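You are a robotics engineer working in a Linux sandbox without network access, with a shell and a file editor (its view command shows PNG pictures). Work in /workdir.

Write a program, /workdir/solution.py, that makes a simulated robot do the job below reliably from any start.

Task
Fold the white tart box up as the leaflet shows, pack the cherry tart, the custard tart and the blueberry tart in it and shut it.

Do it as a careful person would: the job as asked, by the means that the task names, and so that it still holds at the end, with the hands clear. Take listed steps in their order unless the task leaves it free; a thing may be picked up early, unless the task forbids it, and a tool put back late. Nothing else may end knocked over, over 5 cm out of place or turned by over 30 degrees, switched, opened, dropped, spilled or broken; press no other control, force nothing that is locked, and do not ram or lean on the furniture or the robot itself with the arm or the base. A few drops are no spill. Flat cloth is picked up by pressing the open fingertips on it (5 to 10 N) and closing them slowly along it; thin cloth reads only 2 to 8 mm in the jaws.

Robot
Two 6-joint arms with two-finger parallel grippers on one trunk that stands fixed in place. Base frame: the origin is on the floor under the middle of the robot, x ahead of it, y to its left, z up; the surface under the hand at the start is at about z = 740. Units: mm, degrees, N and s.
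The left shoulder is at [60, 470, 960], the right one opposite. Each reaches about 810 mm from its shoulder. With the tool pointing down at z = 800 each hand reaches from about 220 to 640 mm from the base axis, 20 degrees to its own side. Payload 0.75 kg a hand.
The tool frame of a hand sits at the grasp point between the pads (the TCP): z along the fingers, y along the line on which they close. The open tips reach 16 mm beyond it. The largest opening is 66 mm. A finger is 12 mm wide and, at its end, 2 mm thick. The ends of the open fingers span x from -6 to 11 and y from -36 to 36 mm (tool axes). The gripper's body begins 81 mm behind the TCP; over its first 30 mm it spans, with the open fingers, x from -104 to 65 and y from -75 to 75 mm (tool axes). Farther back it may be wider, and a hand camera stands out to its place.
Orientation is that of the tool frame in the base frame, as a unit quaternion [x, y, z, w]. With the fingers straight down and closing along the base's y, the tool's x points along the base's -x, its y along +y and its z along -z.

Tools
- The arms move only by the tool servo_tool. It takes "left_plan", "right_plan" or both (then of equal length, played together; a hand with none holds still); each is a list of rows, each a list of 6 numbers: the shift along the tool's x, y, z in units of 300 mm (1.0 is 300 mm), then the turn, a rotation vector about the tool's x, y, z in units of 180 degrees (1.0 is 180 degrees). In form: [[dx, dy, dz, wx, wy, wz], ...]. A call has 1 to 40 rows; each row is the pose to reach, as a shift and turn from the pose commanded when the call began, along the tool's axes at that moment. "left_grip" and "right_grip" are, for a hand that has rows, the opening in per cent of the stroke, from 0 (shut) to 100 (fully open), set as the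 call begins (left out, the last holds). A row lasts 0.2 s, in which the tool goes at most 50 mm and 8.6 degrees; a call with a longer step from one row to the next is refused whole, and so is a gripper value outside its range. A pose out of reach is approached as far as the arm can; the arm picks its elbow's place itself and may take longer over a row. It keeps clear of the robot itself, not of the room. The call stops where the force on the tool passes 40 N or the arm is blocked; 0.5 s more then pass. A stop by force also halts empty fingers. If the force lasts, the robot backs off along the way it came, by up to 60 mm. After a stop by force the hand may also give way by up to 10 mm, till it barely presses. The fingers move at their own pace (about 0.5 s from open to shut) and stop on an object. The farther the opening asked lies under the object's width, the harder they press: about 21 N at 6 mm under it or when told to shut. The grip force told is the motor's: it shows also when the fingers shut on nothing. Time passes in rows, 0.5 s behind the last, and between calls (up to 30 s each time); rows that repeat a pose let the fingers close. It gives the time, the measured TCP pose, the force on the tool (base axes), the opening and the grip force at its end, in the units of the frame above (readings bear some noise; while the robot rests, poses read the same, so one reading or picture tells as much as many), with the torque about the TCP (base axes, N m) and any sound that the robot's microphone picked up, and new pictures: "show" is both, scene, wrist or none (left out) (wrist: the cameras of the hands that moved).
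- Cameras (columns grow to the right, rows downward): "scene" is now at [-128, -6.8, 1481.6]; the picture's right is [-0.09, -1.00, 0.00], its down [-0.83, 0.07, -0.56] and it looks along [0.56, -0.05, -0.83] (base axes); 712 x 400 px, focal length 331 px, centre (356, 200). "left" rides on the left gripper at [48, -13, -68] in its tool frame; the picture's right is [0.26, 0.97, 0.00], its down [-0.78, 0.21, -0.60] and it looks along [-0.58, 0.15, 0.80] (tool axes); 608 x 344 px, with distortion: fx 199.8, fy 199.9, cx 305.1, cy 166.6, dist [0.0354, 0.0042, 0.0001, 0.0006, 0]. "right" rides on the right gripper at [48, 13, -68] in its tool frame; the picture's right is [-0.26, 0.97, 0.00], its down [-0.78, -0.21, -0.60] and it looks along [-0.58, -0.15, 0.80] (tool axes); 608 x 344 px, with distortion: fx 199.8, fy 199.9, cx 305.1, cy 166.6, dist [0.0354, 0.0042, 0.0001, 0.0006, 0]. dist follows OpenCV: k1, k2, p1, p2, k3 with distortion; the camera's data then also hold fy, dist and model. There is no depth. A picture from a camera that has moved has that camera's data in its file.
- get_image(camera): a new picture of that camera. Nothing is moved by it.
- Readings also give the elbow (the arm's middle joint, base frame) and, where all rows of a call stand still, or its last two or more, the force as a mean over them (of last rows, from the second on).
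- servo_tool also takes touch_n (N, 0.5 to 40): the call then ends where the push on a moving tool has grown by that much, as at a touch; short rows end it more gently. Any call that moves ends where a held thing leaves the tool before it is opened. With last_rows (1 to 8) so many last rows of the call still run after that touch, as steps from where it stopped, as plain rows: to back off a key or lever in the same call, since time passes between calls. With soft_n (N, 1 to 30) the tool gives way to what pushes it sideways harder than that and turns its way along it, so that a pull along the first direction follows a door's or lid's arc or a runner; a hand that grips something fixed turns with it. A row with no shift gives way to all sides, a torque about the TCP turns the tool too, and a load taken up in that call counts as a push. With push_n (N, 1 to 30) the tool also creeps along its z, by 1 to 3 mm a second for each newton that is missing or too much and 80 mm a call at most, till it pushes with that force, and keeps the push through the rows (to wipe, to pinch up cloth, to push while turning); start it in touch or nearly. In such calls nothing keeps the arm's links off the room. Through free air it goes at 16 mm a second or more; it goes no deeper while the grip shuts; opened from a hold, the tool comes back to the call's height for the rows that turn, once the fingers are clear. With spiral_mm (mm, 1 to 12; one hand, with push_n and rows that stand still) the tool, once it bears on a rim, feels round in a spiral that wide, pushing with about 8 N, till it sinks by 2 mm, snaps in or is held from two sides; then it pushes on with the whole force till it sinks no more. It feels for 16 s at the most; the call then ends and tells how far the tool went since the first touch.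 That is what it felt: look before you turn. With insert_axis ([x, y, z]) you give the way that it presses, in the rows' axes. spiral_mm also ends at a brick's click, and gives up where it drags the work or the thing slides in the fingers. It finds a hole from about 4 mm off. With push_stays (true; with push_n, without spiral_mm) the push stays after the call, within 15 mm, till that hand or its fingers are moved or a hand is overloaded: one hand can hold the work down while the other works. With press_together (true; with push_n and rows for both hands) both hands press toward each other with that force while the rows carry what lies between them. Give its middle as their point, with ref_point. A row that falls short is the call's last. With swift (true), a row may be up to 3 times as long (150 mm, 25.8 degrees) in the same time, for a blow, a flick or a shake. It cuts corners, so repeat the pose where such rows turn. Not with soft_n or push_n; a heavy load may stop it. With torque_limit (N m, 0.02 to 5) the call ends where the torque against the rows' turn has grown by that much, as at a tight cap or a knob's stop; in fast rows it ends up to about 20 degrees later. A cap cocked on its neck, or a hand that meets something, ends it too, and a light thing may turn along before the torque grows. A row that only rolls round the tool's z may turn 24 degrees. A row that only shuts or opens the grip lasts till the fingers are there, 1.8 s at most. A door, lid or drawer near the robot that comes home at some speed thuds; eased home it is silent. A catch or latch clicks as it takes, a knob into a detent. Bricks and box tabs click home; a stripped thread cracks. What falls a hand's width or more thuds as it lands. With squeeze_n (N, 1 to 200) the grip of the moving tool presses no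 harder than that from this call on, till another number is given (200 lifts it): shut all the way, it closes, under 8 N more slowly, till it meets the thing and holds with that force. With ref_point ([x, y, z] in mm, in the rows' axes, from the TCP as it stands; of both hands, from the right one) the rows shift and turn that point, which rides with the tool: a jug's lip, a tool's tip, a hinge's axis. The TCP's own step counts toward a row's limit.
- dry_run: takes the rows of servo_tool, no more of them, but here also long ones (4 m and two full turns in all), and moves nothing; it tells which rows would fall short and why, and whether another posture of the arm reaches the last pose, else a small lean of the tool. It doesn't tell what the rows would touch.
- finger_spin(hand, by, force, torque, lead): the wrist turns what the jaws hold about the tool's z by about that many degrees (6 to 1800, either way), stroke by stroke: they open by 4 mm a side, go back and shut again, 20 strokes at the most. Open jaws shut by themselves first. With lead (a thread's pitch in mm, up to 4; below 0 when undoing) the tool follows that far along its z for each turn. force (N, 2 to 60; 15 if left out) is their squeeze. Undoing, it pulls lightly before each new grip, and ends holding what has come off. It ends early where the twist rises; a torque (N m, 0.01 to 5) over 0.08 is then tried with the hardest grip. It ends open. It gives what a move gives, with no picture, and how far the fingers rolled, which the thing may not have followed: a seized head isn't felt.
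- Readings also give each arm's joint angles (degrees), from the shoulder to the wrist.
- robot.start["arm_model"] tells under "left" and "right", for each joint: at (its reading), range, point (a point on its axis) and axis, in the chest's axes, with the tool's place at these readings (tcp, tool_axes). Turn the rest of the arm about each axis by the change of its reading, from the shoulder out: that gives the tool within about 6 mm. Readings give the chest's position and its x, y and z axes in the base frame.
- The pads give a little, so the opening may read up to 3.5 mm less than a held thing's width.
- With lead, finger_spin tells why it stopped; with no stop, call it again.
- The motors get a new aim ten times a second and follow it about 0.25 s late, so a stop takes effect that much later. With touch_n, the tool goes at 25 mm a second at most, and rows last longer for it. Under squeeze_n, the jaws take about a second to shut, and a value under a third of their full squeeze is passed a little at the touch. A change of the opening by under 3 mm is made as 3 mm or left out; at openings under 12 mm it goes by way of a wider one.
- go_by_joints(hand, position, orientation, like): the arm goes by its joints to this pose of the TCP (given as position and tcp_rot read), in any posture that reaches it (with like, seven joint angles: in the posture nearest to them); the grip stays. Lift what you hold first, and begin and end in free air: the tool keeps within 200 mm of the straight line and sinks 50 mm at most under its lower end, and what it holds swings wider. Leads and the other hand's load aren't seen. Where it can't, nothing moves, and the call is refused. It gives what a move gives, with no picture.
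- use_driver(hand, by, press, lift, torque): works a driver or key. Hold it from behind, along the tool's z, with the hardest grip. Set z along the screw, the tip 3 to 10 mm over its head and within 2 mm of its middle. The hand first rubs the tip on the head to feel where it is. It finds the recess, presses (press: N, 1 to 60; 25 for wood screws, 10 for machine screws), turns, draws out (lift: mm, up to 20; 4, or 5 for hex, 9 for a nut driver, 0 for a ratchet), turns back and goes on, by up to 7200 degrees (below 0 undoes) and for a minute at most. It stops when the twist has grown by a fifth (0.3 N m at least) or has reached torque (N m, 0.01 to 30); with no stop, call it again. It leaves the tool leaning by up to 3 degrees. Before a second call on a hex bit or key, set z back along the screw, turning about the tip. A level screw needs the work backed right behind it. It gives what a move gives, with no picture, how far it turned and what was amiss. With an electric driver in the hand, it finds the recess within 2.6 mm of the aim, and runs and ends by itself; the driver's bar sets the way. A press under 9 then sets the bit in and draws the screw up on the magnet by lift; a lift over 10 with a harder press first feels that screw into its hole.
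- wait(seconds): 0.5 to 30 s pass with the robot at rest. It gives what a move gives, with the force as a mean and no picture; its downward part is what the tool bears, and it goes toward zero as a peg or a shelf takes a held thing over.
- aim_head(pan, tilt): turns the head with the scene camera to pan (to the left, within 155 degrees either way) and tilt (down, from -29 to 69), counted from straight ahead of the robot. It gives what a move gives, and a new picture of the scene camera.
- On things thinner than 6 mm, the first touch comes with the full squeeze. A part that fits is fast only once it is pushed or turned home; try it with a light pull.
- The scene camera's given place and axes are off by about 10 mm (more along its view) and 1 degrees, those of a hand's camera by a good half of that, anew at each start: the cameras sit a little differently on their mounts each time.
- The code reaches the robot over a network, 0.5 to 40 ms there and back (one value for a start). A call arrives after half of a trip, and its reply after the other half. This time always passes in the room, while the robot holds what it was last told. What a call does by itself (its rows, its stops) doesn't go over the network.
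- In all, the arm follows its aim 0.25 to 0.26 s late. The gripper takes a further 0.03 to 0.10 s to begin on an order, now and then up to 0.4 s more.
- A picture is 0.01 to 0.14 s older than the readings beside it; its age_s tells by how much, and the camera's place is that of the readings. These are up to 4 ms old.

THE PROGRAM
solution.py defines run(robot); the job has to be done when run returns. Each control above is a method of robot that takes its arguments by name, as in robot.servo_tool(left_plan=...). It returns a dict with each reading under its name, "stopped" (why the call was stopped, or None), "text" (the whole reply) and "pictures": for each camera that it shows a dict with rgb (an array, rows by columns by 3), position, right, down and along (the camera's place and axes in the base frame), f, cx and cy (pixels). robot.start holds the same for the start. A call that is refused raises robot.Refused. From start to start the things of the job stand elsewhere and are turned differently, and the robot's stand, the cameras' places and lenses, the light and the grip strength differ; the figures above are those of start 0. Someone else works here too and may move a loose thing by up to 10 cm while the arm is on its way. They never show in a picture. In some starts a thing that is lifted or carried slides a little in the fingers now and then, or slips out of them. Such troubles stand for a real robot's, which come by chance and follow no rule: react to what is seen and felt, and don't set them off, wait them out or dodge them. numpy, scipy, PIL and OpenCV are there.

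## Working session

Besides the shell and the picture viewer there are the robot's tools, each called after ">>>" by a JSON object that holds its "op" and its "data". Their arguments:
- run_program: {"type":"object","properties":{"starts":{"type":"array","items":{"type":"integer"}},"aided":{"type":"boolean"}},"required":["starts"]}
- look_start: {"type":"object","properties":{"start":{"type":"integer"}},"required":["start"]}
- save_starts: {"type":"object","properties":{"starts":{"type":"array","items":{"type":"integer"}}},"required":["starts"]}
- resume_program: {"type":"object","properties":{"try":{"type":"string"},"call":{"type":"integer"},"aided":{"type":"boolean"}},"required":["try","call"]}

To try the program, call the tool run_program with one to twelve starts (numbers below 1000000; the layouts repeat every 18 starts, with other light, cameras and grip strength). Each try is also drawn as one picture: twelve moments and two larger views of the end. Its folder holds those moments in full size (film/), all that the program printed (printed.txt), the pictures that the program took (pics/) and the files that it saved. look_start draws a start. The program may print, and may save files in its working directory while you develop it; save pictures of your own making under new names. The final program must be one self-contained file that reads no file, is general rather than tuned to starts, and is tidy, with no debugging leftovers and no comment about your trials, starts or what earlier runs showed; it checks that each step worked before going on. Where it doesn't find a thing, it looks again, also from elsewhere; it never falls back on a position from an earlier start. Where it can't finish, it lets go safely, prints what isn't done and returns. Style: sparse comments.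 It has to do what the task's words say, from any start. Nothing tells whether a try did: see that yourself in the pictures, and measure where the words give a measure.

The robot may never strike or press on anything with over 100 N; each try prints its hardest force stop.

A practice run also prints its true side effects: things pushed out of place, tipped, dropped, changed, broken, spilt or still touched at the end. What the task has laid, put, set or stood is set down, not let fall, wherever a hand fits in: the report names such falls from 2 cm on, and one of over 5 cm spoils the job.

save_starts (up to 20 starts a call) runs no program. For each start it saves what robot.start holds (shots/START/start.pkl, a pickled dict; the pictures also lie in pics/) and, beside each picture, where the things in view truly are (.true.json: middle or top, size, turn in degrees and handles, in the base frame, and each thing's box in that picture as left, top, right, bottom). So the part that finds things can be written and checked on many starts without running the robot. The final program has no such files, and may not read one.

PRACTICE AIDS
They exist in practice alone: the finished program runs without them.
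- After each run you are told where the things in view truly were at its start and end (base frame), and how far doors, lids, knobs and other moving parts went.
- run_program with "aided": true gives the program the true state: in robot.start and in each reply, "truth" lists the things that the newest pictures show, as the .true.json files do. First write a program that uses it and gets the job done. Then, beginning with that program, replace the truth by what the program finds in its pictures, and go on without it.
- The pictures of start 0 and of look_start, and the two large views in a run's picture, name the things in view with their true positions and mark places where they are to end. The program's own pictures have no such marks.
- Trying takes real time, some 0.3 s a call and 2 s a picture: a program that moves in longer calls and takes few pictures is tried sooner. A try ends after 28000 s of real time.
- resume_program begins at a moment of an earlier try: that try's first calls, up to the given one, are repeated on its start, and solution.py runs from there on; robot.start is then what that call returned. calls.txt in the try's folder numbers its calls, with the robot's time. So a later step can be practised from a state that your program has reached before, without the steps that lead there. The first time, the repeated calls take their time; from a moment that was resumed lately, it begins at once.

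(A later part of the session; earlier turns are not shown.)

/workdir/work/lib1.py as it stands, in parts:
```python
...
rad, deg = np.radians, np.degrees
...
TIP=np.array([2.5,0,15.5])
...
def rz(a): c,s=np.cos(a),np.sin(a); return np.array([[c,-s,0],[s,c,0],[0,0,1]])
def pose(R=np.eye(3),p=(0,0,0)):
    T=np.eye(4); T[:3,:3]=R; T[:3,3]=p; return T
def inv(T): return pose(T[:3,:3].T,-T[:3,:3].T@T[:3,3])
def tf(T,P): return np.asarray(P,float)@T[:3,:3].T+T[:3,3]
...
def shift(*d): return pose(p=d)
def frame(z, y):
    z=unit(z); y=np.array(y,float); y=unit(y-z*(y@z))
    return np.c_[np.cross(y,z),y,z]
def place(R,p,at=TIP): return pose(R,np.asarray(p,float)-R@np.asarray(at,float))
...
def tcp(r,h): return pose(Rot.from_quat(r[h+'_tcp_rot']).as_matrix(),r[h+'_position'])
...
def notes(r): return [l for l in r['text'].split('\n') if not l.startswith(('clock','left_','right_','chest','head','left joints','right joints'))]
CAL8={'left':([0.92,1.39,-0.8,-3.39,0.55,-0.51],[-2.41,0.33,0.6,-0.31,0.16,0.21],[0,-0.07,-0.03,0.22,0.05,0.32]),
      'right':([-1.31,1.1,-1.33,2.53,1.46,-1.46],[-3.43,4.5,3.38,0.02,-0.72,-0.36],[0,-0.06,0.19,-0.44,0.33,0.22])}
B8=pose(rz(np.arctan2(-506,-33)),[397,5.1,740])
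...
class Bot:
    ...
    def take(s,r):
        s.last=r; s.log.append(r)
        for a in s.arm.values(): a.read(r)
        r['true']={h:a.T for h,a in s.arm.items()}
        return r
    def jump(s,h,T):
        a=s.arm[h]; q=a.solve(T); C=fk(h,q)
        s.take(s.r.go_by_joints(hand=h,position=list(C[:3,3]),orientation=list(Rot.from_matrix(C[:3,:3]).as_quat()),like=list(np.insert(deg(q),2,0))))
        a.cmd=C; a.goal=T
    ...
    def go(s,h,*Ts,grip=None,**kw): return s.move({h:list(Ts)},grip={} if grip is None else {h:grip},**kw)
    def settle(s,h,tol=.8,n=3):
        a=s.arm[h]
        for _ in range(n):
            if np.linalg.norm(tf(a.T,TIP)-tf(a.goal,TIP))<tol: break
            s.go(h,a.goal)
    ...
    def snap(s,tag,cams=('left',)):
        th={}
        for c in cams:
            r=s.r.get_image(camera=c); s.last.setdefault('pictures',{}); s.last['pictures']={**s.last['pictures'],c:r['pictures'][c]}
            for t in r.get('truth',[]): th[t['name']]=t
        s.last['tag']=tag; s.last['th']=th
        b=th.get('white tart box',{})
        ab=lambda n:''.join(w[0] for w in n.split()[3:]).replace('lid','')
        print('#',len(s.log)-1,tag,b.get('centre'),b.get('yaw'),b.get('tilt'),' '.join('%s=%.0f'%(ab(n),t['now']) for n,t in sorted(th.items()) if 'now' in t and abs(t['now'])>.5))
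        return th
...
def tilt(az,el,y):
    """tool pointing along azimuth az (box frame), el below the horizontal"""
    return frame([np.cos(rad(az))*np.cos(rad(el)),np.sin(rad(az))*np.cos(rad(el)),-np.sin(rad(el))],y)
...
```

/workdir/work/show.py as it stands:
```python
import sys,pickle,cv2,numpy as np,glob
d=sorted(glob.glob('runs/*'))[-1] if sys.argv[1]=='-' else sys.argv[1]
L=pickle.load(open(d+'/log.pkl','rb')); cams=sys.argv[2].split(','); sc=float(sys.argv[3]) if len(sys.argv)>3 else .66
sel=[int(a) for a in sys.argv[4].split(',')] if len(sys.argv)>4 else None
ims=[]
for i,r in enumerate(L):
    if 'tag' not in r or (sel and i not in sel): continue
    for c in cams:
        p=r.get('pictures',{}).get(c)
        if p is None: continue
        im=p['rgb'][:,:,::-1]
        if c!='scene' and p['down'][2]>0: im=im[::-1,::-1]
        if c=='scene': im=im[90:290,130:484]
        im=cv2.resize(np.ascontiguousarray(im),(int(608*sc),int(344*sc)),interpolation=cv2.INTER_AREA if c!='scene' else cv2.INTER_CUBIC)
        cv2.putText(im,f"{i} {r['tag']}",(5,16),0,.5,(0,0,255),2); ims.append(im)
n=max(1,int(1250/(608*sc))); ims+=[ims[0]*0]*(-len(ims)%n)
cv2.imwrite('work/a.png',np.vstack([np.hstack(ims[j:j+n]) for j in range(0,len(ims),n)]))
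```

```bash
cd /workdir; python3 work/show.py - left 1 20,38,40,67; python3 - <<'E'
import sys; sys.path.insert(0,'/workdir/work')
from lib1 import *
L=pickle.load(open('/workdir/runs/010_start8/log.pkl','rb'))
for i in list(range(3,8))+list(range(34,42)):
    r=L[i]; print(i,[ (tf(inv(B8)@r['true'][h],TIP+[0,s*r[h+'_gripper_width']/2,0])) for h,s in (('left',1),('left',-1),('right',-1))],r['left_force'],r['right_force'],r['right_gripper_width'])
E
```

```text
3 [array([ 27.3, -57.7,  23. ]), array([27.6,  8.3, 22.1]), array([292.9, -52.2, 172.5])] [-2.4, 2.7, 0.9] [1.0, 0.3, 1.1] 66.0
4 [array([ 29.3, -52.5,  26. ]), array([29.1, 13.5, 25.7]), array([293. , -52.3, 172.4])] [0.1, -0.4, -2.8] [-0.2, 0.5, 1.4] 66.0
5 [array([ 27.5, -53.4,  31.8]), array([27.1, 12.6, 31.7]), array([293.1, -52.3, 172.4])] [3.8, -3.4, -2.1] [0.5, 0.2, 0.5] 66.0
6 [array([ 28.3, -54.2,  32.6]), array([28.7, 11.8, 32.6]), array([293.2, -52.3, 172.3])] [-2.2, 1.9, 1.7] [0.1, -0.9, 0.8] 66.0
7 [array([ 33.5, -50.6,   3.2]), array([33.2, 15.4,  3.6]), array([293.4, -52.2, 172.1])] [-3.4, 5.4, 9.5] [1.1, -0.2, 0.1] 66.0
34 [array([ 35.4, -49.3,   3.2]), array([35.1, 16.7,  3.8]), array([208.9,  -0.7,   0.9])] [-2.6, 3.6, 9.0] [-1.6, -0.2, 1.1] 66.0
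35 [array([ 35.4, -49.3,   3.2]), array([35.1, 16.7,  3.8]), array([209.4,  -0.8,   0.3])] [-2.6, 3.5, 9.8] [-1.8, -0.7, 0.9] 66.0
36 [array([ 35.4, -49.3,   3.2]), array([35.1, 16.7,  3.8]), array([209.4,  -1.1,  -0.8])] [-1.7, 3.1, 9.0] [0.2, -0.7, 1.3] 66.0
37 [array([ 35.4, -49.3,   3.2]), array([35.1, 16.7,  3.8]), array([209.3,  -1.1,  -1. ])] [-1.0, 3.1, 8.2] [-1.5, -1.4, 4.9] 66.0
38 [array([ 33.5, -46.4,   3.2]), array([32.8, 19.6,  4. ]), array([194.1,   7.4,  -0.4])] [-1.1, 3.9, 9.3] [0.0, -7.0, 6.9] 9.6
39 [array([ 33.2, -45.9,   3.3]), array([32.6, 20.1,  4.1]), array([179.4,  -3.2,   5.8])] [-1.1, 2.2, 6.5] [0.5, 0.3, -1.8] 0.0
40 [array([ 33.3, -45.8,   3.2]), array([32.6, 20.1,  4.1]), array([178.8,  -2.2,  10.8])] [-1.7, 3.1, 8.3] [0.2, 0.6, -2.0] 0.0
41 [array([ 33.4, -45.9,   3.1]), array([32.7, 20.1,  3.9]), array([174.8,   1.9,  22.3])] [-1.6, 3.6, 8.7] [-0.5, -0.7, -2.4] 0.0
```

View /workdir/work/a.png

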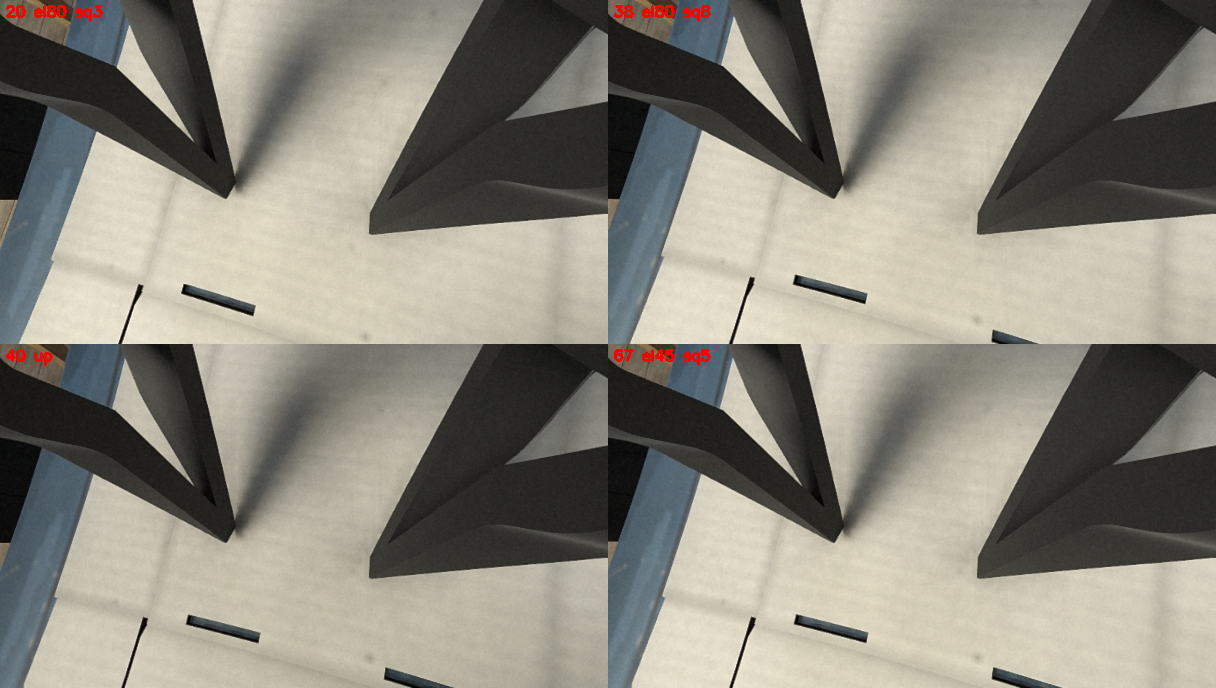

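```bash
cd /workdir
cat > work/vis1.py <<'E'
from scipy.optimize import least_squares
from scipy.ndimage import map_coordinates
HALF=[(200,0),(200,27),(203,30),(203,61),(200,64),(200,78.6),(145.7,81.3),(145.7,125.3),(125.5,135.1),(86.3,135.1),(86.3,137.2),(-86.3,137.2),(-86.3,135.1),(-125.5,135.1),(-145.7,125.3),(-145.7,80),(-148.5,80),(-150,87),(-158,99.5),(-174,112),(-197.5,124.7),(-286.5,124.7),(-304,80),(-311,80),(-311,75),(-356,63.5),(-356,0)]
def outline():
    half=np.array(HALF,float); return np.vstack([half[1:-1],(half*[1,-1])[-2:0:-1]])
def campose(p): 
    u,_,vt=np.linalg.svd(np.c_[p['right'],p['down'],p['along']]); return pose(u@vt,p['position'])
def proj(p,C,P):
    Q=tf(inv(C),P); z=np.maximum(Q[...,2],1e-3); x,y=Q[...,0]/z,Q[...,1]/z
    if 'dist' in p:
        k1,k2,p1,p2,k3=p['dist']; r2=np.minimum(x*x+y*y,25); d=1+r2*(k1+r2*(k2+r2*k3))
        x,y=x*d+2*p1*x*y+p2*(r2+2*x*x),y*d+p1*(r2+2*y*y)+2*p2*x*y
    return np.stack([p['f']*x+p['cx'],p.get('fy',p['f'])*y+p['cy']],-1)-0.5
def samples(poly,ds=4,z=2.8):
    P=[];D=[]
    for a,b in zip(poly,np.roll(poly,-1,0)):
        L=np.linalg.norm(b-a); n=int(L/ds)
        for t in (np.arange(n)+.5)/max(n,1): P.append([*(a+(b-a)*t),z]); D.append([*((b-a)/L),0])
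    return np.array(P),np.array(D)
def flatfit(p,C,B,reach=(16,8,4,2)):
    rgb=cv2.GaussianBlur(p['rgb'].astype(np.float32),(0,0),.7)
    ch=rgb[...,0]; blue=(rgb[...,2]-rgb[...,0])/(rgb.sum(2)+10)
    P,D=samples(outline()); N=np.cross(D,[0,0,1])
    for R in reach:
        V=inv(B)@C
        u=proj(p,V,P); t=proj(p,V,P+D*.5)-u; t/=np.linalg.norm(t,axis=1)[:,None]+1e-9; n=t[:,::-1]*[1,-1]
        n*=np.sign(((proj(p,V,P+N*.5)-u)*n).sum(1))[:,None]
        s=np.arange(-R-2,R+2.01,.5); g=u[:,None]+n[:,None]*s[None,:,None]
        get=lambda im,o=1:map_coordinates(im,[g[...,1],g[...,0]],order=o,mode='constant',cval=0)
        v=get(ch); bl=get(blue)
        gr=(v[:,2:-6]-v[:,6:-2])*((bl[:,8:]>.08)&(bl[:,:-8]<.06)&(v[:,:-8]>90))
        k=gr.argmax(1); i=np.arange(len(k)); good=(gr[i,k]>12)&(k>0)&(k<gr.shape[1]-1)&(tf(inv(V),P)[:,2]>20)
        k=np.clip(k,1,gr.shape[1]-2); a,b,c=gr[i,k-1],gr[i,k],gr[i,k+1]
        off=s[4:-4][k]+.25*(a-c)/np.minimum(a-2*b+c,-1e-6)
        q=(u+n*off[:,None])[good]; nn=n[good]; PP=P[good]
        if good.sum()<10: return B,0,9
        d=lambda x:pose(rz(x[2]/100),[x[0],x[1],0])
        f=lambda x:np.r_[((proj(p,V,tf(d(x),PP))-q)*nn).sum(1),x*.02]
        x=least_squares(f,np.zeros(3),loss='cauchy',f_scale=max(.5,R/5)).x
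        e=f(x)[:-3]; B=B@d(x)
    return B,good.sum(),np.median(abs(e))
def handcam(r,h,p,mount): return r['true'][h]@inv(tcp(r,h))@campose(p)@mount
def refit(b,h,B,tag='fit'):
    b.snap(tag,(h,)); p=b.last['pictures'][h]
    B,n,e=flatfit(p,handcam(b.last,h,p,b.arm[h].mount),B); print('  fit',B[:2,3],'%.1f'%deg(np.arctan2(B[1,0],B[0,0])),n,'%.2f'%e); return B
E
cat > work/e1.py <<'E'
def exp(b):
    B=B8; h='right'; a=b.arm[h]; l=b.arm['left']
    D=frame([0,0,-1],[0,1,0])
    b.jump('left',pose(D,[330,330,930])); b.jump(h,pose(D,[330,-250,930]))
    at=TIP+[0,-33,0]
    def F(x,z,el): return B@place(tilt(180,el,[-1,0,1]),[x,0,z],at)
    def rep(t): print(t,tf(inv(B)@a.T,TIP+[0,-a.width/2,0]),a.force,a.width)
    for el,slope,step in ((70,.3,2),(45,.3,2),(45,.6,10),(30,.3,4)):
        b.go(h,F(206,35,el)); b.settle(h)
        B=refit(b,h,B)
        b.go(h,F(206,8,el),step=5); b.settle(h)
        for z in (4,2,1,0,-1):
            b.go(h,F(206,z,el),free=False)
            if tf(inv(B)@a.T,at)[2]<0.2: break
        rep('low')
        G=a.goal; X=B[:3,0]
        G=shift(*(-X*9))@G; b.go(h,G,step=3,free=False); rep('in'); b.snap('in el%d'%el,(h,))
        for k in (12,20):
            G=shift(*(-X*k+[0,0,k*slope]))@G; b.go(h,G,step=step,free=False); rep('up'); b.snap('up',(h,))
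        b.go(h,shift(0,0,20)@G)
        B=B@shift(-12,0,0)
E
cat work/lib1.py work/vis1.py work/e1.py > solution.py
```

```text
(no output)
```

>>> {"op": "run_program", "data": {"starts": [8], "aided": true}}

```text
start 8: the program ran to its end; ended at 62 s after 73 calls; force stops 0; side effects: none; picture: runs/011_start8/film.png
truly, at the start (base frame, mm): white tart box middle [397.0, 5.0, 741.0], turned -4.0 degrees; cherry tart middle [278.0, -252.0, 751.0], turned 103.0 degrees; white tart box inside top [397.0, 6.0, 743.0], turned -4.0 degrees; custard tart middle [487.0, -296.0, 751.0], turned 114.0 degrees; blueberry tart middle [589.0, -265.0, 751.0], turned 117.0 degrees; white tart box left side middle [286.0, 12.0, 741.0], turned to -0.0 degrees (shut 90.0, open 0.0); white tart box left back ear middle [294.0, 127.0, 741.0], turned to 0.0 degrees (shut 90.0, open 0.0); white tart box left front ear middle [279.0, -103.0, 741.0], turned to -0.0 degrees (shut 90.0, open 0.0); white tart box back wall middle [404.0, 120.0, 741.0], turned to -0.0 degrees (shut 90.0, open 0.0); white tart box inner wall middle [385.0, -170.0, 741.0], turned to -0.0 degrees (shut 90.0, open 0.0); white tart box front wall middle [389.0, -111.0, 741.0], turned to -0.0 degrees (shut 90.0, open 0.0); white tart box wall top middle [387.0, -141.0, 741.0], turned to -0.0 degrees (shut 90.0, open 0.0); white tart box left lid wing middle [312.0, 240.0, 741.0], turned to 0.0 degrees (shut 90.0, open 0.0); white tart box right side middle [507.0, -3.0, 741.0], turned to -0.0 degrees (shut 90.0, open 0.0); white tart box lid middle [411.0, 230.0, 741.0], turned to 0.0 degrees (shut 90.0, open 0.0); white tart box right back ear middle [514.0, 112.0, 741.0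], turned to 0.0 degrees (shut 90.0, open 0.0)
truly, at the end (base frame, mm): white tart box middle [398.0, 34.0, 742.0], turned -4.0 degrees; cherry tart middle [278.0, -252.0, 751.0], turned 103.0 degrees; white tart box inside top [398.0, 36.0, 743.0], turned -4.0 degrees; custard tart middle [487.0, -296.0, 751.0], turned 114.0 degrees; blueberry tart middle [589.0, -265.0, 751.0], turned 117.0 degrees; white tart box inner wall middle [385.0, -140.0, 742.0], turned to -0.0 degrees (shut 90.0, open 0.0); white tart box wall top middle [387.0, -111.0, 742.0], turned to -0.0 degrees (shut 90.0, open 0.0); white tart box front wall middle [389.0, -81.0, 742.0], turned to 0.0 degrees (shut 90.0, open 0.0); white tart box right front ear middle [499.0, -89.0, 742.0], turned to 0.0 degrees (shut 90.0, open 0.0); white tart box left front ear middle [279.0, -72.0, 742.0], turned to 0.0 degrees (shut 90.0, open 0.0); white tart box left lid wing middle [315.0, 271.0, 742.0], turned to 0.0 degrees (shut 90.0, open 0.0); white tart box lid flap middle [422.0, 366.0, 742.0], turned to 0.0 degrees (shut 90.0, open 0.0); white tart box right side middle [508.0, 26.0, 741.0], turned to -0.0 degrees (shut 90.0, open 0.0); white tart box lid middle [414.0, 260.0, 741.0], turned to 0.0 degrees (shut 90.0, open 0.0); white tart box left side middle [287.0, 42.0, 742.0], turned to 0.0 degrees (shut 90.0, open 0.0); white tart box left back ear middle [296.0, 157.0, 742.0], turned to 0.0 degrees (shut 90.0, open 0.0)
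truly, parts that move: white tart box left side turns from 90 (shut) to 0 (open) degrees: -0 at the start, -0 to -0 on the way, 0 at the end; white tart box left back ear turns from 90 (shut) to 0 (open) degrees: 0 at the start, 0 to 0 on the way, 0 at the end; white tart box left front ear turns from 90 (shut) to 0 (open) degrees: -0 at the start, -0 to -0 on the way, 0 at the end; white tart box back wall turns from 90 (shut) to 0 (open) degrees: -0 at the start, -0 to -0 on the way, -0 at the end; white tart box inner wall turns from 90 (shut) to 0 (open) degrees: -0 at the start, -0 to -0 on the way, -0 at the end; white tart box front wall turns from 90 (shut) to 0 (open) degrees: -0 at the start, -0 to -0 on the way, 0 at the end; white tart box wall top turns from 90 (shut) to 0 (open) degrees: -0 at the start, -0 to -0 on the way, -0 at the end; white tart box left lid wing turns from 90 (shut) to 0 (open) degrees: 0 at the start, 0 to 0 on the way, 0 at the end
# 6 fit [397.0, 5.0, 741.0] -4.0 0 
  fit [397.8   4.9] -93.8 53 0.24
low [208.2  -4.3  -0.2] [0.4 0.9 0.8] 66.0
in [197.5  -1.3   3.1] [-2.2 -2.2  1.2] 66.0
# 12 in el70 [397.0, 5.0, 741.0] -4.0 0 
up [185.2  -1.4   6.3] [-0.1 -0.5  1.7] 66.0
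# 13 up [397.0, 5.0, 741.0] -4.0 0 
up [165.   -1.1  12.2] [-2.3 -3.   1.2] 66.0
# 14 up [397.0, 5.0, 741.0] -4.0 0 
# 19 fit [397.0, 5.0, 741.0] -4.0 0 
  fit [400.9   5.1] -94.4 115 0.37
low [205.3   1.1   0.1] [-4.8 -3.5  6.4] 65.7
in [202.3   3.3   0.1] [-3.4 -5.4  6.5] 65.7
# 27 in el45 [397.0, 5.0, 741.0] -4.0 0 
up [185.1   0.6   3.6] [-1.4 -0.6 -0.2] 66.0
# 28 up [397.0, 15.0, 742.0] -4.0 0 
up [164.4  -0.1   7.7] [-2.1 -1.7  1.7] 66.0
# 29 up [397.0, 15.0, 742.0] -4.0 0 
# 31 fit [397.0, 15.0, 742.0] -4.0 0 
  fit [400.4  14.6] -94.2 125 0.30
low [206.3   1.8   0. ] [-1.2 -0.7  2. ] 66.0
in [202.4   4.9   0.2] [-4.4 -7.8  9. ] 65.7
# 40 in el45 [397.0, 15.0, 742.0] -4.0 0 
up [184.4   1.3   6.4] [ 1.6  0.5 -2.1] 66.0
# 41 up [397.0, 22.0, 741.0] -4.0 0 
up [165.    0.4  18.8] [ 1.2  0.1 -1.6] 66.0
# 42 up [397.0, 22.0, 741.0] -4.0 0 
# 46 fit [397.0, 22.0, 741.0] -4.0 0 
  fit [401.6  22.1] -94.8 158 0.28
low [204.8   1.6   0.5] [-0.8 -0.1  1. ] 66.0
in [202.8   3.7   0.1] [-5.3 -8.9 10.7] 65.1
# 54 in el30 [397.0, 22.0, 741.0] -4.0 0 
up [183.9  -1.    3.2] [ 0.2  0.2 -2.1] 66.0
# 55 up [398.0, 34.0, 742.0] -4.0 0 
up [164.7   0.3   9.3] [ 0.3  0.2 -2.4] 66.0
# 56 up [398.0, 34.0, 742.0] -4.0 0
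```

```bash
cd /workdir; python3 - <<'E'
import sys; sys.path.insert(0,'/workdir/work')
from lib1 import *
for d in ('010','011'):
  L=pickle.load(open(f'/workdir/runs/{d}_start8/log.pkl','rb'))
  for i,r in enumerate(L):
    if 'th' in r: print(i,r['tag'],[r['th'].get('white tart box '+n,{}).get('now') for n in ('front wall','wall top','inner wall')],end='; ')
  print()
ims=[]
for i in (19,27,28,40,54,55):
    p=L[i]['pictures']['right']['rgb'][60:200,170:420,::-1]; ims.append(cv2.resize(p,None,fx=2,fy=2,interpolation=cv2.INTER_CUBIC))
cv2.imwrite('/workdir/work/a.png',np.vstack([np.hstack(ims[:3]),np.hstack(ims[3:])]))
E
```

```text
20 el80 sq3 [0.0, -0.0, 0.0]; 22 up [0.0, -0.0, 0.0]; 23 up [0.0, -0.0, 0.0]; 38 el80 sq8 [0.0, -0.0, 0.0]; 40 up [0.4, 0.5, 0.5]; 41 up [0.4, 0.5, 0.5]; 51 el65 sq5 [0.4, 0.5, 0.4]; 53 up [0.4, 0.5, 0.4]; 54 up [0.4, 0.5, 0.4]; 67 el45 sq5 [0.4, 0.5, 0.4]; 69 up [0.4, 0.5, 0.4]; 70 up [0.4, 0.5, 0.4]; 
6 fit [-0.0, -0.0, -0.0]; 12 in el70 [-0.0, -0.0, -0.0]; 13 up [-0.0, -0.0, -0.0]; 14 up [-0.0, -0.0, -0.0]; 19 fit [-0.0, -0.0, -0.0]; 27 in el45 [-0.0, -0.0, -0.0]; 28 up [0.0, -0.0, -0.0]; 29 up [0.0, -0.0, -0.0]; 31 fit [0.0, -0.0, -0.0]; 40 in el45 [0.0, -0.0, -0.0]; 41 up [-0.0, -0.0, 0.0]; 42 up [-0.0, -0.0, 0.0]; 46 fit [-0.0, -0.0, 0.0]; 54 in el30 [-0.0, -0.0, 0.0]; 55 up [0.0, -0.0, -0.0]; 56 up [0.0, -0.0, -0.0]; 
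```

View /workdir/work/a.png

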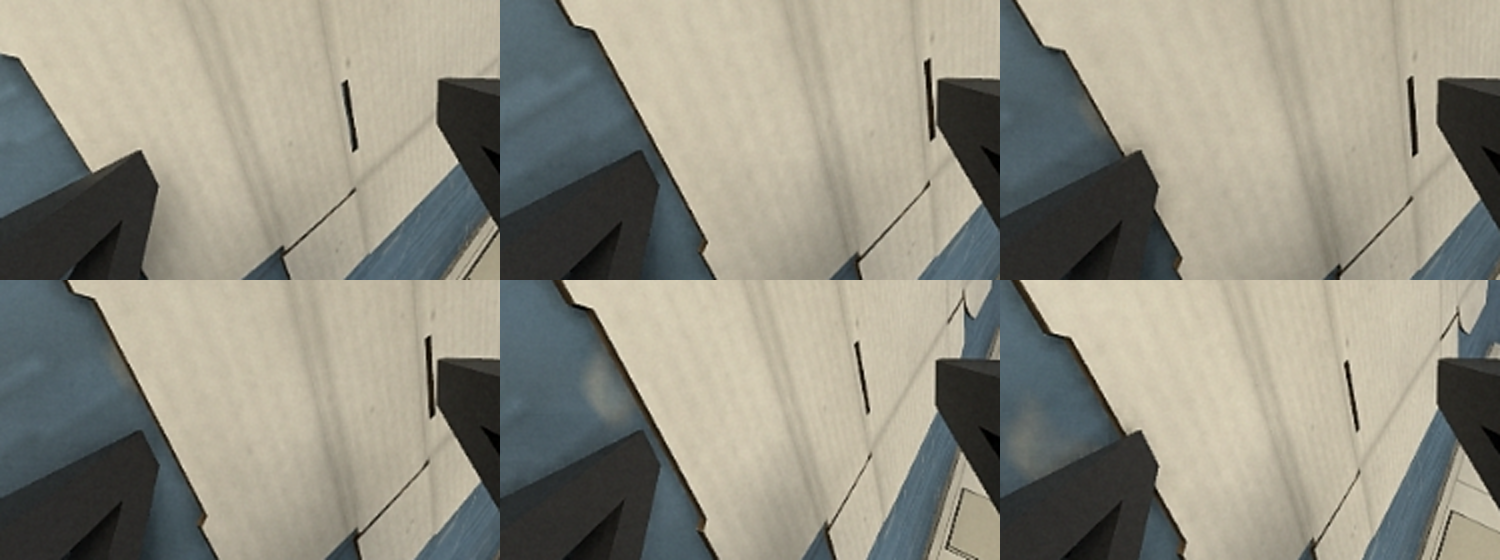

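```bash
cd /workdir; cat >> work/lib1.py <<'E'
def raw(b,h,d,n,**kw):
    a=b.arm[h]; dl=a.cmd[:3,:3].T@np.asarray(d,float)
    r=b.take(b.r.servo_tool(**{h+'_plan':[list(dl*k/n/300)+[0,0,0] for k in range(1,n+1)]},**kw)); a.cmd=shift(*d)@a.cmd
    if notes(r): print('  NOTE',notes(r))
def resync(b,h):
    a=b.arm[h]; a.goal=a.T
E
sed -i "s/'%s=%.0f'%(ab(n),t\['now'\])/'%s=%.1f'%(ab(n),t['now'])/; s/abs(t\['now'\])>.5/abs(t['now'])>.15/" work/lib1.py
cat > work/e1.py <<'E'
def exp(b):
    B=B8; h='right'; a=b.arm[h]; l=b.arm['left']
    D=frame([0,0,-1],[0,1,0])
    b.jump('left',pose(D,[330,330,930])); b.jump(h,pose(D,[330,-250,930]))
    H=B@place(tilt(0,75,[0,-1,0]),[0,0,3])
    b.go('left',shift(0,0,30)@H,grip=66); b.settle('left')
    b.go('left',shift(0,0,-18)@H,step=6,free=False); print(l.force)
    at=TIP+[0,-33,0]
    def F(x,z,el): return B@place(tilt(180,el,[-1,0,1]),[x,0,z],at)
    def rep(t): print(t,tf(inv(B)@a.T,TIP+[0,-a.width/2,0]),a.force,a.width)
    for el,pre in ((75,14),(50,14),(75,25)):
        b.go(h,F(204,35,el)); b.settle(h)
        B=refit(b,h,B)
        b.go(h,F(204,8,el),step=5); b.settle(h)
        for z in (4,2,1,0,-1,-2):
            b.go(h,F(204,z,el),free=False)
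            if tf(inv(B)@a.T,at)[2]<0.2: break
        rep('low'); X=B[:3,0]
        b.go(h,shift(*(-X*(pre+4)+[0,0,-1.5]))@a.goal,step=3,free=False); rep('in'); b.snap('in el%d'%el,(h,))
        z0=tf(a.T,at)[2]
        for k in range(9):
            raw(b,h,[0,0,3],6); rep('up')
            if tf(a.T,at)[2]>z0+.8: b.snap('up',(h,))
            if tf(a.T,at)[2]>z0+9: break
        resync(b,h); b.go(h,shift(*(X*20+[0,0,5]))@a.goal)
E
cat work/lib1.py work/vis1.py work/e1.py > solution.py
```

```text
(no output)
```

>>> {"op": "run_program", "data": {"starts": [8], "aided": true}}

```text
start 8: the program ran to its end; ended at 93 s after 89 calls; force stops 0; side effects: tart box is still touched; picture: runs/012_start8/film.png
truly, at the start (base frame, mm): white tart box middle [397.0, 5.0, 741.0], turned -4.0 degrees; cherry tart middle [278.0, -252.0, 751.0], turned 103.0 degrees; white tart box inside top [397.0, 6.0, 743.0], turned -4.0 degrees; custard tart middle [487.0, -296.0, 751.0], turned 114.0 degrees; blueberry tart middle [589.0, -265.0, 751.0], turned 117.0 degrees; white tart box left side middle [286.0, 12.0, 741.0], turned to -0.0 degrees (shut 90.0, open 0.0); white tart box left back ear middle [294.0, 127.0, 741.0], turned to 0.0 degrees (shut 90.0, open 0.0); white tart box left front ear middle [279.0, -103.0, 741.0], turned to -0.0 degrees (shut 90.0, open 0.0); white tart box back wall middle [404.0, 120.0, 741.0], turned to -0.0 degrees (shut 90.0, open 0.0); white tart box inner wall middle [385.0, -170.0, 741.0], turned to -0.0 degrees (shut 90.0, open 0.0); white tart box front wall middle [389.0, -111.0, 741.0], turned to -0.0 degrees (shut 90.0, open 0.0); white tart box wall top middle [387.0, -141.0, 741.0], turned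 to -0.0 degrees (shut 90.0, open 0.0); white tart box left lid wing middle [312.0, 240.0, 741.0], turned to 0.0 degrees (shut 90.0, open 0.0); white tart box right side middle [507.0, -3.0, 741.0], turned to -0.0 degrees (shut 90.0, open 0.0); white tart box lid middle [411.0, 230.0, 741.0], turned to 0.0 degrees (shut 90.0, open 0.0); white tart box right back ear middle [514.0, 112.0, 741.0], turned to 0.0 degrees (shut 90.0, open 0.0)
truly, at the end (base frame, mm): white tart box middle [409.0, -4.0, 741.0], turned -2.0 degrees; cherry tart middle [278.0, -252.0, 751.0], turned 103.0 degrees; white tart box inside top [409.0, -2.0, 743.0], turned -2.0 degrees; custard tart middle [487.0, -296.0, 751.0], turned 114.0 degrees; blueberry tart middle [589.0, -265.0, 751.0], turned 117.0 degrees; white tart box inner wall middle [403.0, -179.0, 742.0], turned to 1.0 degrees (shut 90.0, open 0.0); white tart box wall top middle [404.0, -150.0, 742.0], turned to 0.9 degrees (shut 90.0, open 0.0); white tart box front wall middle [405.0, -120.0, 741.0], turned to -0.0 degrees (shut 90.0, open 0.0); white tart box back wall middle [413.0, 112.0, 741.0], turned to 0.0 degrees (shut 90.0, open 0.0); white tart box left side middle [298.0, 0.0, 742.0], turned to 0.0 degrees (shut 90.0, open 0.0); white tart box right side middle [519.0, -8.0, 742.0], turned to 0.0 degrees (shut 90.0, open 0.0); white tart box right front ear middle [515.0, -123.0, 742.0], turned to 0.0 degrees (shut 90.0, open 0.0); white tart box left front ear middle [294.0, -115.0, 742.0], turned to 0.0 degrees (shut 90.0, open 0.0); white tart box left back ear middle [302.0, 115.0, 742.0], turned to 0.0 degrees (shut 90.0, open 0.0); white tart box right back ear middle [523.0, 107.0, 742.0], turned to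 0.0 degrees (shut 90.0, open 0.0); white tart box lid middle [416.0, 222.0, 741.0], turned to -0.0 degrees (shut 90.0, open 0.0)
truly, parts that move: white tart box left side turns from 90 (shut) to 0 (open) degrees: -0 at the start, -0 to -0 on the way, 0 at the end; white tart box left back ear turns from 90 (shut) to 0 (open) degrees: 0 at the start, 0 to 0 on the way, 0 at the end; white tart box left front ear turns from 90 (shut) to 0 (open) degrees: -0 at the start, -0 to -0 on the way, 0 at the end; white tart box back wall turns from 90 (shut) to 0 (open) degrees: -0 at the start, -0 to -0 on the way, 0 at the end; white tart box inner wall turns from 90 (shut) to 0 (open) degrees: -0 at the start, -0 to 3.3 on the way, 1 at the end; white tart box front wall turns from 90 (shut) to 0 (open) degrees: -0 at the start, -0 to 8.2 on the way, -0 at the end; white tart box wall top turns from 90 (shut) to 0 (open) degrees: -0 at the start, -0 to 3.9 on the way, 0.9 at the end; white tart box left lid wing turns from 90 (shut) to 0 (open) degrees: 0 at the start, 0 to 0 on the way, 0 at the end
1.1] [ 0.1 -0.5  2.6] 66.0
in [199.1   1.9  -0.9] [ -9.2 -13.3  11.1] 66.0
# 19 in el75 [404.0, -6.0, 741.0] -3.0 0 
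up [199.    3.   -0.9] [-4.5 -9.8  0.8] 66.0
up [199.    3.5  -0.3] [-2.9 -9.4 -0.3] 66.0
up [199.1   3.7  -0.1] [-0.5 -7.1 -2. ] 66.0
up [198.9   3.9   0.3] [-0.6 -4.9 -1.5] 66.0
# 23 up [405.0, -6.0, 741.0] -3.0 0 fw=0.8
up [199.1   4.    1.4] [ 0.8 -5.3 -1.8] 66.0
# 24 up [405.0, -6.0, 741.0] -3.0 0 fw=1.3
up [198.9   3.9   3.8] [ 1.8 -4.9 -3.6] 66.0
# 25 up [405.0, -6.0, 741.0] -3.0 0 fw=2.1 iw=0.3 wt=0.5
up [198.9   3.5   7.3] [ 2.2 -3.9 -2. ] 66.0
# 26 up [405.0, -6.0, 741.0] -3.0 0 fw=3.0 iw=1.2 wt=1.5
up [198.7   3.7   9.8] [ 2.1 -3.8 -2.3] 66.0
# 27 up [405.0, -6.0, 741.0] -3.0 0 fw=3.7 iw=1.7 wt=2.1
# 32 fit [405.0, -6.0, 741.0] -3.0 0 fw=0.2 iw=1.3 wt=1.1
  fit [409.5  -6.5] -93.4 87 0.49
low [202.8   1.8  -0.3] [-3.2 -2.3  5.3] 66.0
in [193.9   7.7  -0.2] [-4.8 -8.3 11.2] 66.0
# 42 in el50 [406.0, -7.0, 741.0] -3.0 0 fw=2.6 iw=1.2 wt=1.2
up [193.5   7.8  -0.2] [-2.5 -7.6  7.3] 66.0
up [193.6   7.7  -0.3] [ 1.3 -4.3  3.8] 66.0
up [193.    6.9  -0. ] [ 1.7 -3.5  0.3] 66.0
up [188.2   1.2   0.2] [ 1.3 -0.4 -1.9] 66.0
up [188.2  -0.5   1.6] [ 1.5  0.4 -3.8] 66.0
# 47 up [406.0, -7.0, 741.0] -3.0 0 fw=5.2 iw=1.9 wt=2.3
up [187.6  -0.4   3.9] [ 1.4 -0.5 -3.5] 66.0
# 48 up [406.0, -7.0, 741.0] -3.0 0 fw=6.0 iw=2.3 wt=2.8
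up [187.6  -1.    6.7] [ 1.1  0.  -2.9] 66.0
# 49 up [406.0, -7.0, 741.0] -3.0 0 fw=7.0 iw=2.7 wt=3.3
up [187.   -1.3  10.6] [ 1.5 -0.2 -3.4] 66.0
# 50 up [406.0, -7.0, 741.0] -3.0 0 fw=8.2 iw=3.3 wt=3.9
# 53 fit [406.0, -7.0, 741.0] -3.0 0 iw=1.0 wt=0.8
  fit [405.1  -7.9] -92.6 58 0.40
low [204.7  -1.4  -0.7] [-1.2  0.   1.3] 66.0
in [194.7   3.9  -1. ] [-12.1 -19.1  18.5] 66.0
# 59 in el75 [408.0, -5.0, 741.0] -2.0 0 iw=0.7 wt=0.7
up [194.5   4.8  -1. ] [ -7.4 -14.4   9.7] 66.0
up [194.3   5.4  -1. ] [ -4.8 -13.1   5.2] 66.0
up [193.9   5.8  -1. ] [ -2.6 -11.    0.1] 66.0
up [193.8   6.   -0.8] [-0.9 -9.4 -0.7] 66.0
up [193.9   5.9  -0. ] [ 1.1 -7.5 -1.7] 66.0
# 64 up [409.0, -4.0, 741.0] -2.0 0 fw=0.7 iw=0.7 wt=0.7
up [193.9   5.9   1. ] [ 2.1 -8.2 -1.8] 66.0
# 65 up [409.0, -4.0, 741.0] -2.0 0 fw=1.3 iw=0.7 wt=0.7
up [193.9   6.1   3.8] [ 1.3 -7.8 -1.7] 66.0
# 66 up [409.0, -4.0, 741.0] -2.0 0 fw=2.6 iw=0.7 wt=0.8
up [193.7   6.    6.9] [ 1.6 -6.3 -1.9] 66.0
# 67 up [409.0, -4.0, 741.0] -2.0 0 fw=3.2 iw=1.5 wt=1.9
up [193.3   5.9  11.1] [ 1.3 -7.8 -2.5] 66.0
# 68 up [409.0, -4.0, 741.0] -2.0 0 fw=4.0 iw=2.8 wt=3.3
```

```bash
cd /workdir; ls -la . work runs
```

```text
.:
total 48
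drwxr-xr-x  7 agent agent  4096 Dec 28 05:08 .
drwxr-xr-x 22 root  root   4096 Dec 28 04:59 ..
drwxr-xr-x  2 agent agent  4096 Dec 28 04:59 pics
drwxr-xr-x 13 agent agent  4096 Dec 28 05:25 runs
drwxr-xr-x 20 agent agent  4096 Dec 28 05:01 shots
-rw-r--r--  1 agent agent 13688 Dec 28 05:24 solution.py
drwxr-xr-x  3 agent agent  4096 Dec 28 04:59 start0
drwxr-xr-x  2 agent agent  4096 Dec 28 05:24 work

runs:
total 52
drwxr-xr-x 13 agent agent 4096 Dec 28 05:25 .
drwxr-xr-x  7 agent agent 4096 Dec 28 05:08 ..
drwxr-xr-x  3 agent agent 4096 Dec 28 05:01 002_start1
drwxr-xr-x  4 agent agent 4096 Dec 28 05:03 003_start4
drwxr-xr-x  4 agent agent 4096 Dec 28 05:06 004_start9
drwxr-xr-x  4 agent agent 4096 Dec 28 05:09 005_start8
drwxr-xr-x  4 agent agent 4096 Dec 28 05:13 006_start8
drwxr-xr-x  4 agent agent 4096 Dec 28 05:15 007_start8
drwxr-xr-x  4 agent agent 4096 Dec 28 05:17 008_start8
drwxr-xr-x  4 agent agent 4096 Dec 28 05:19 009_start8
drwxr-xr-x  4 agent agent 4096 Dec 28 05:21 010_start8
drwxr-xr-x  4 agent agent 4096 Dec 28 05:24 011_start8
drwxr-xr-x  4 agent agent 4096 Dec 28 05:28 012_start8

work:
total 12664
drwxr-xr-x 2 agent agent    4096 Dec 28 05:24 .
drwxr-xr-x 7 agent agent    4096 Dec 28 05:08 ..
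-rw-r--r-- 1 agent agent 1005081 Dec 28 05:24 a.png
-rw-r--r-- 1 agent agent 1565549 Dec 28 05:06 b.png
-rw-r--r-- 1 agent agent 1347843 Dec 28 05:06 c.png
-rw-r--r-- 1 agent agent    1173 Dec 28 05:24 e1.py
-rw-r--r-- 1 agent agent    5918 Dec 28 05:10 fit5.pkl
-rw-r--r-- 1 agent agent    5442 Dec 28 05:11 fit5b.pkl
-rw-r--r-- 1 agent agent    1158 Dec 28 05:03 geo.py
-rw-r--r-- 1 agent agent     679 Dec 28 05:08 kin.py
-rw-r--r-- 1 agent agent    3754 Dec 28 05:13 lib0.py
-rw-r--r-- 1 agent agent    9685 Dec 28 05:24 lib1.py
-rw-r--r-- 1 agent agent 2648255 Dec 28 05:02 m0.png
-rw-r--r-- 1 agent agent 2540121 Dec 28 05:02 m1.png
-rw-r--r-- 1 agent agent 2736245 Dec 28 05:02 m2.png
-rw-r--r-- 1 agent agent 1011057 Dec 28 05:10 rect.png
-rw-r--r-- 1 agent agent     984 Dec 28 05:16 show.py
-rw-r--r-- 1 agent agent    1244 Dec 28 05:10 t1.py
-rw-r--r-- 1 agent agent    4530 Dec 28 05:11 t2.py
-rw-r--r-- 1 agent agent    1591 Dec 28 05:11 t3.py
-rw-r--r-- 1 agent agent     598 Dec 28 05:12 t4.py
-rw-r--r-- 1 agent agent    1001 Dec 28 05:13 t5.py
-rw-r--r-- 1 agent agent    1139 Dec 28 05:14 t6.py
-rw-r--r-- 1 agent agent    3270 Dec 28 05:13 vis0.py
-rw-r--r-- 1 agent agent    2830 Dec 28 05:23 vis1.py
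```

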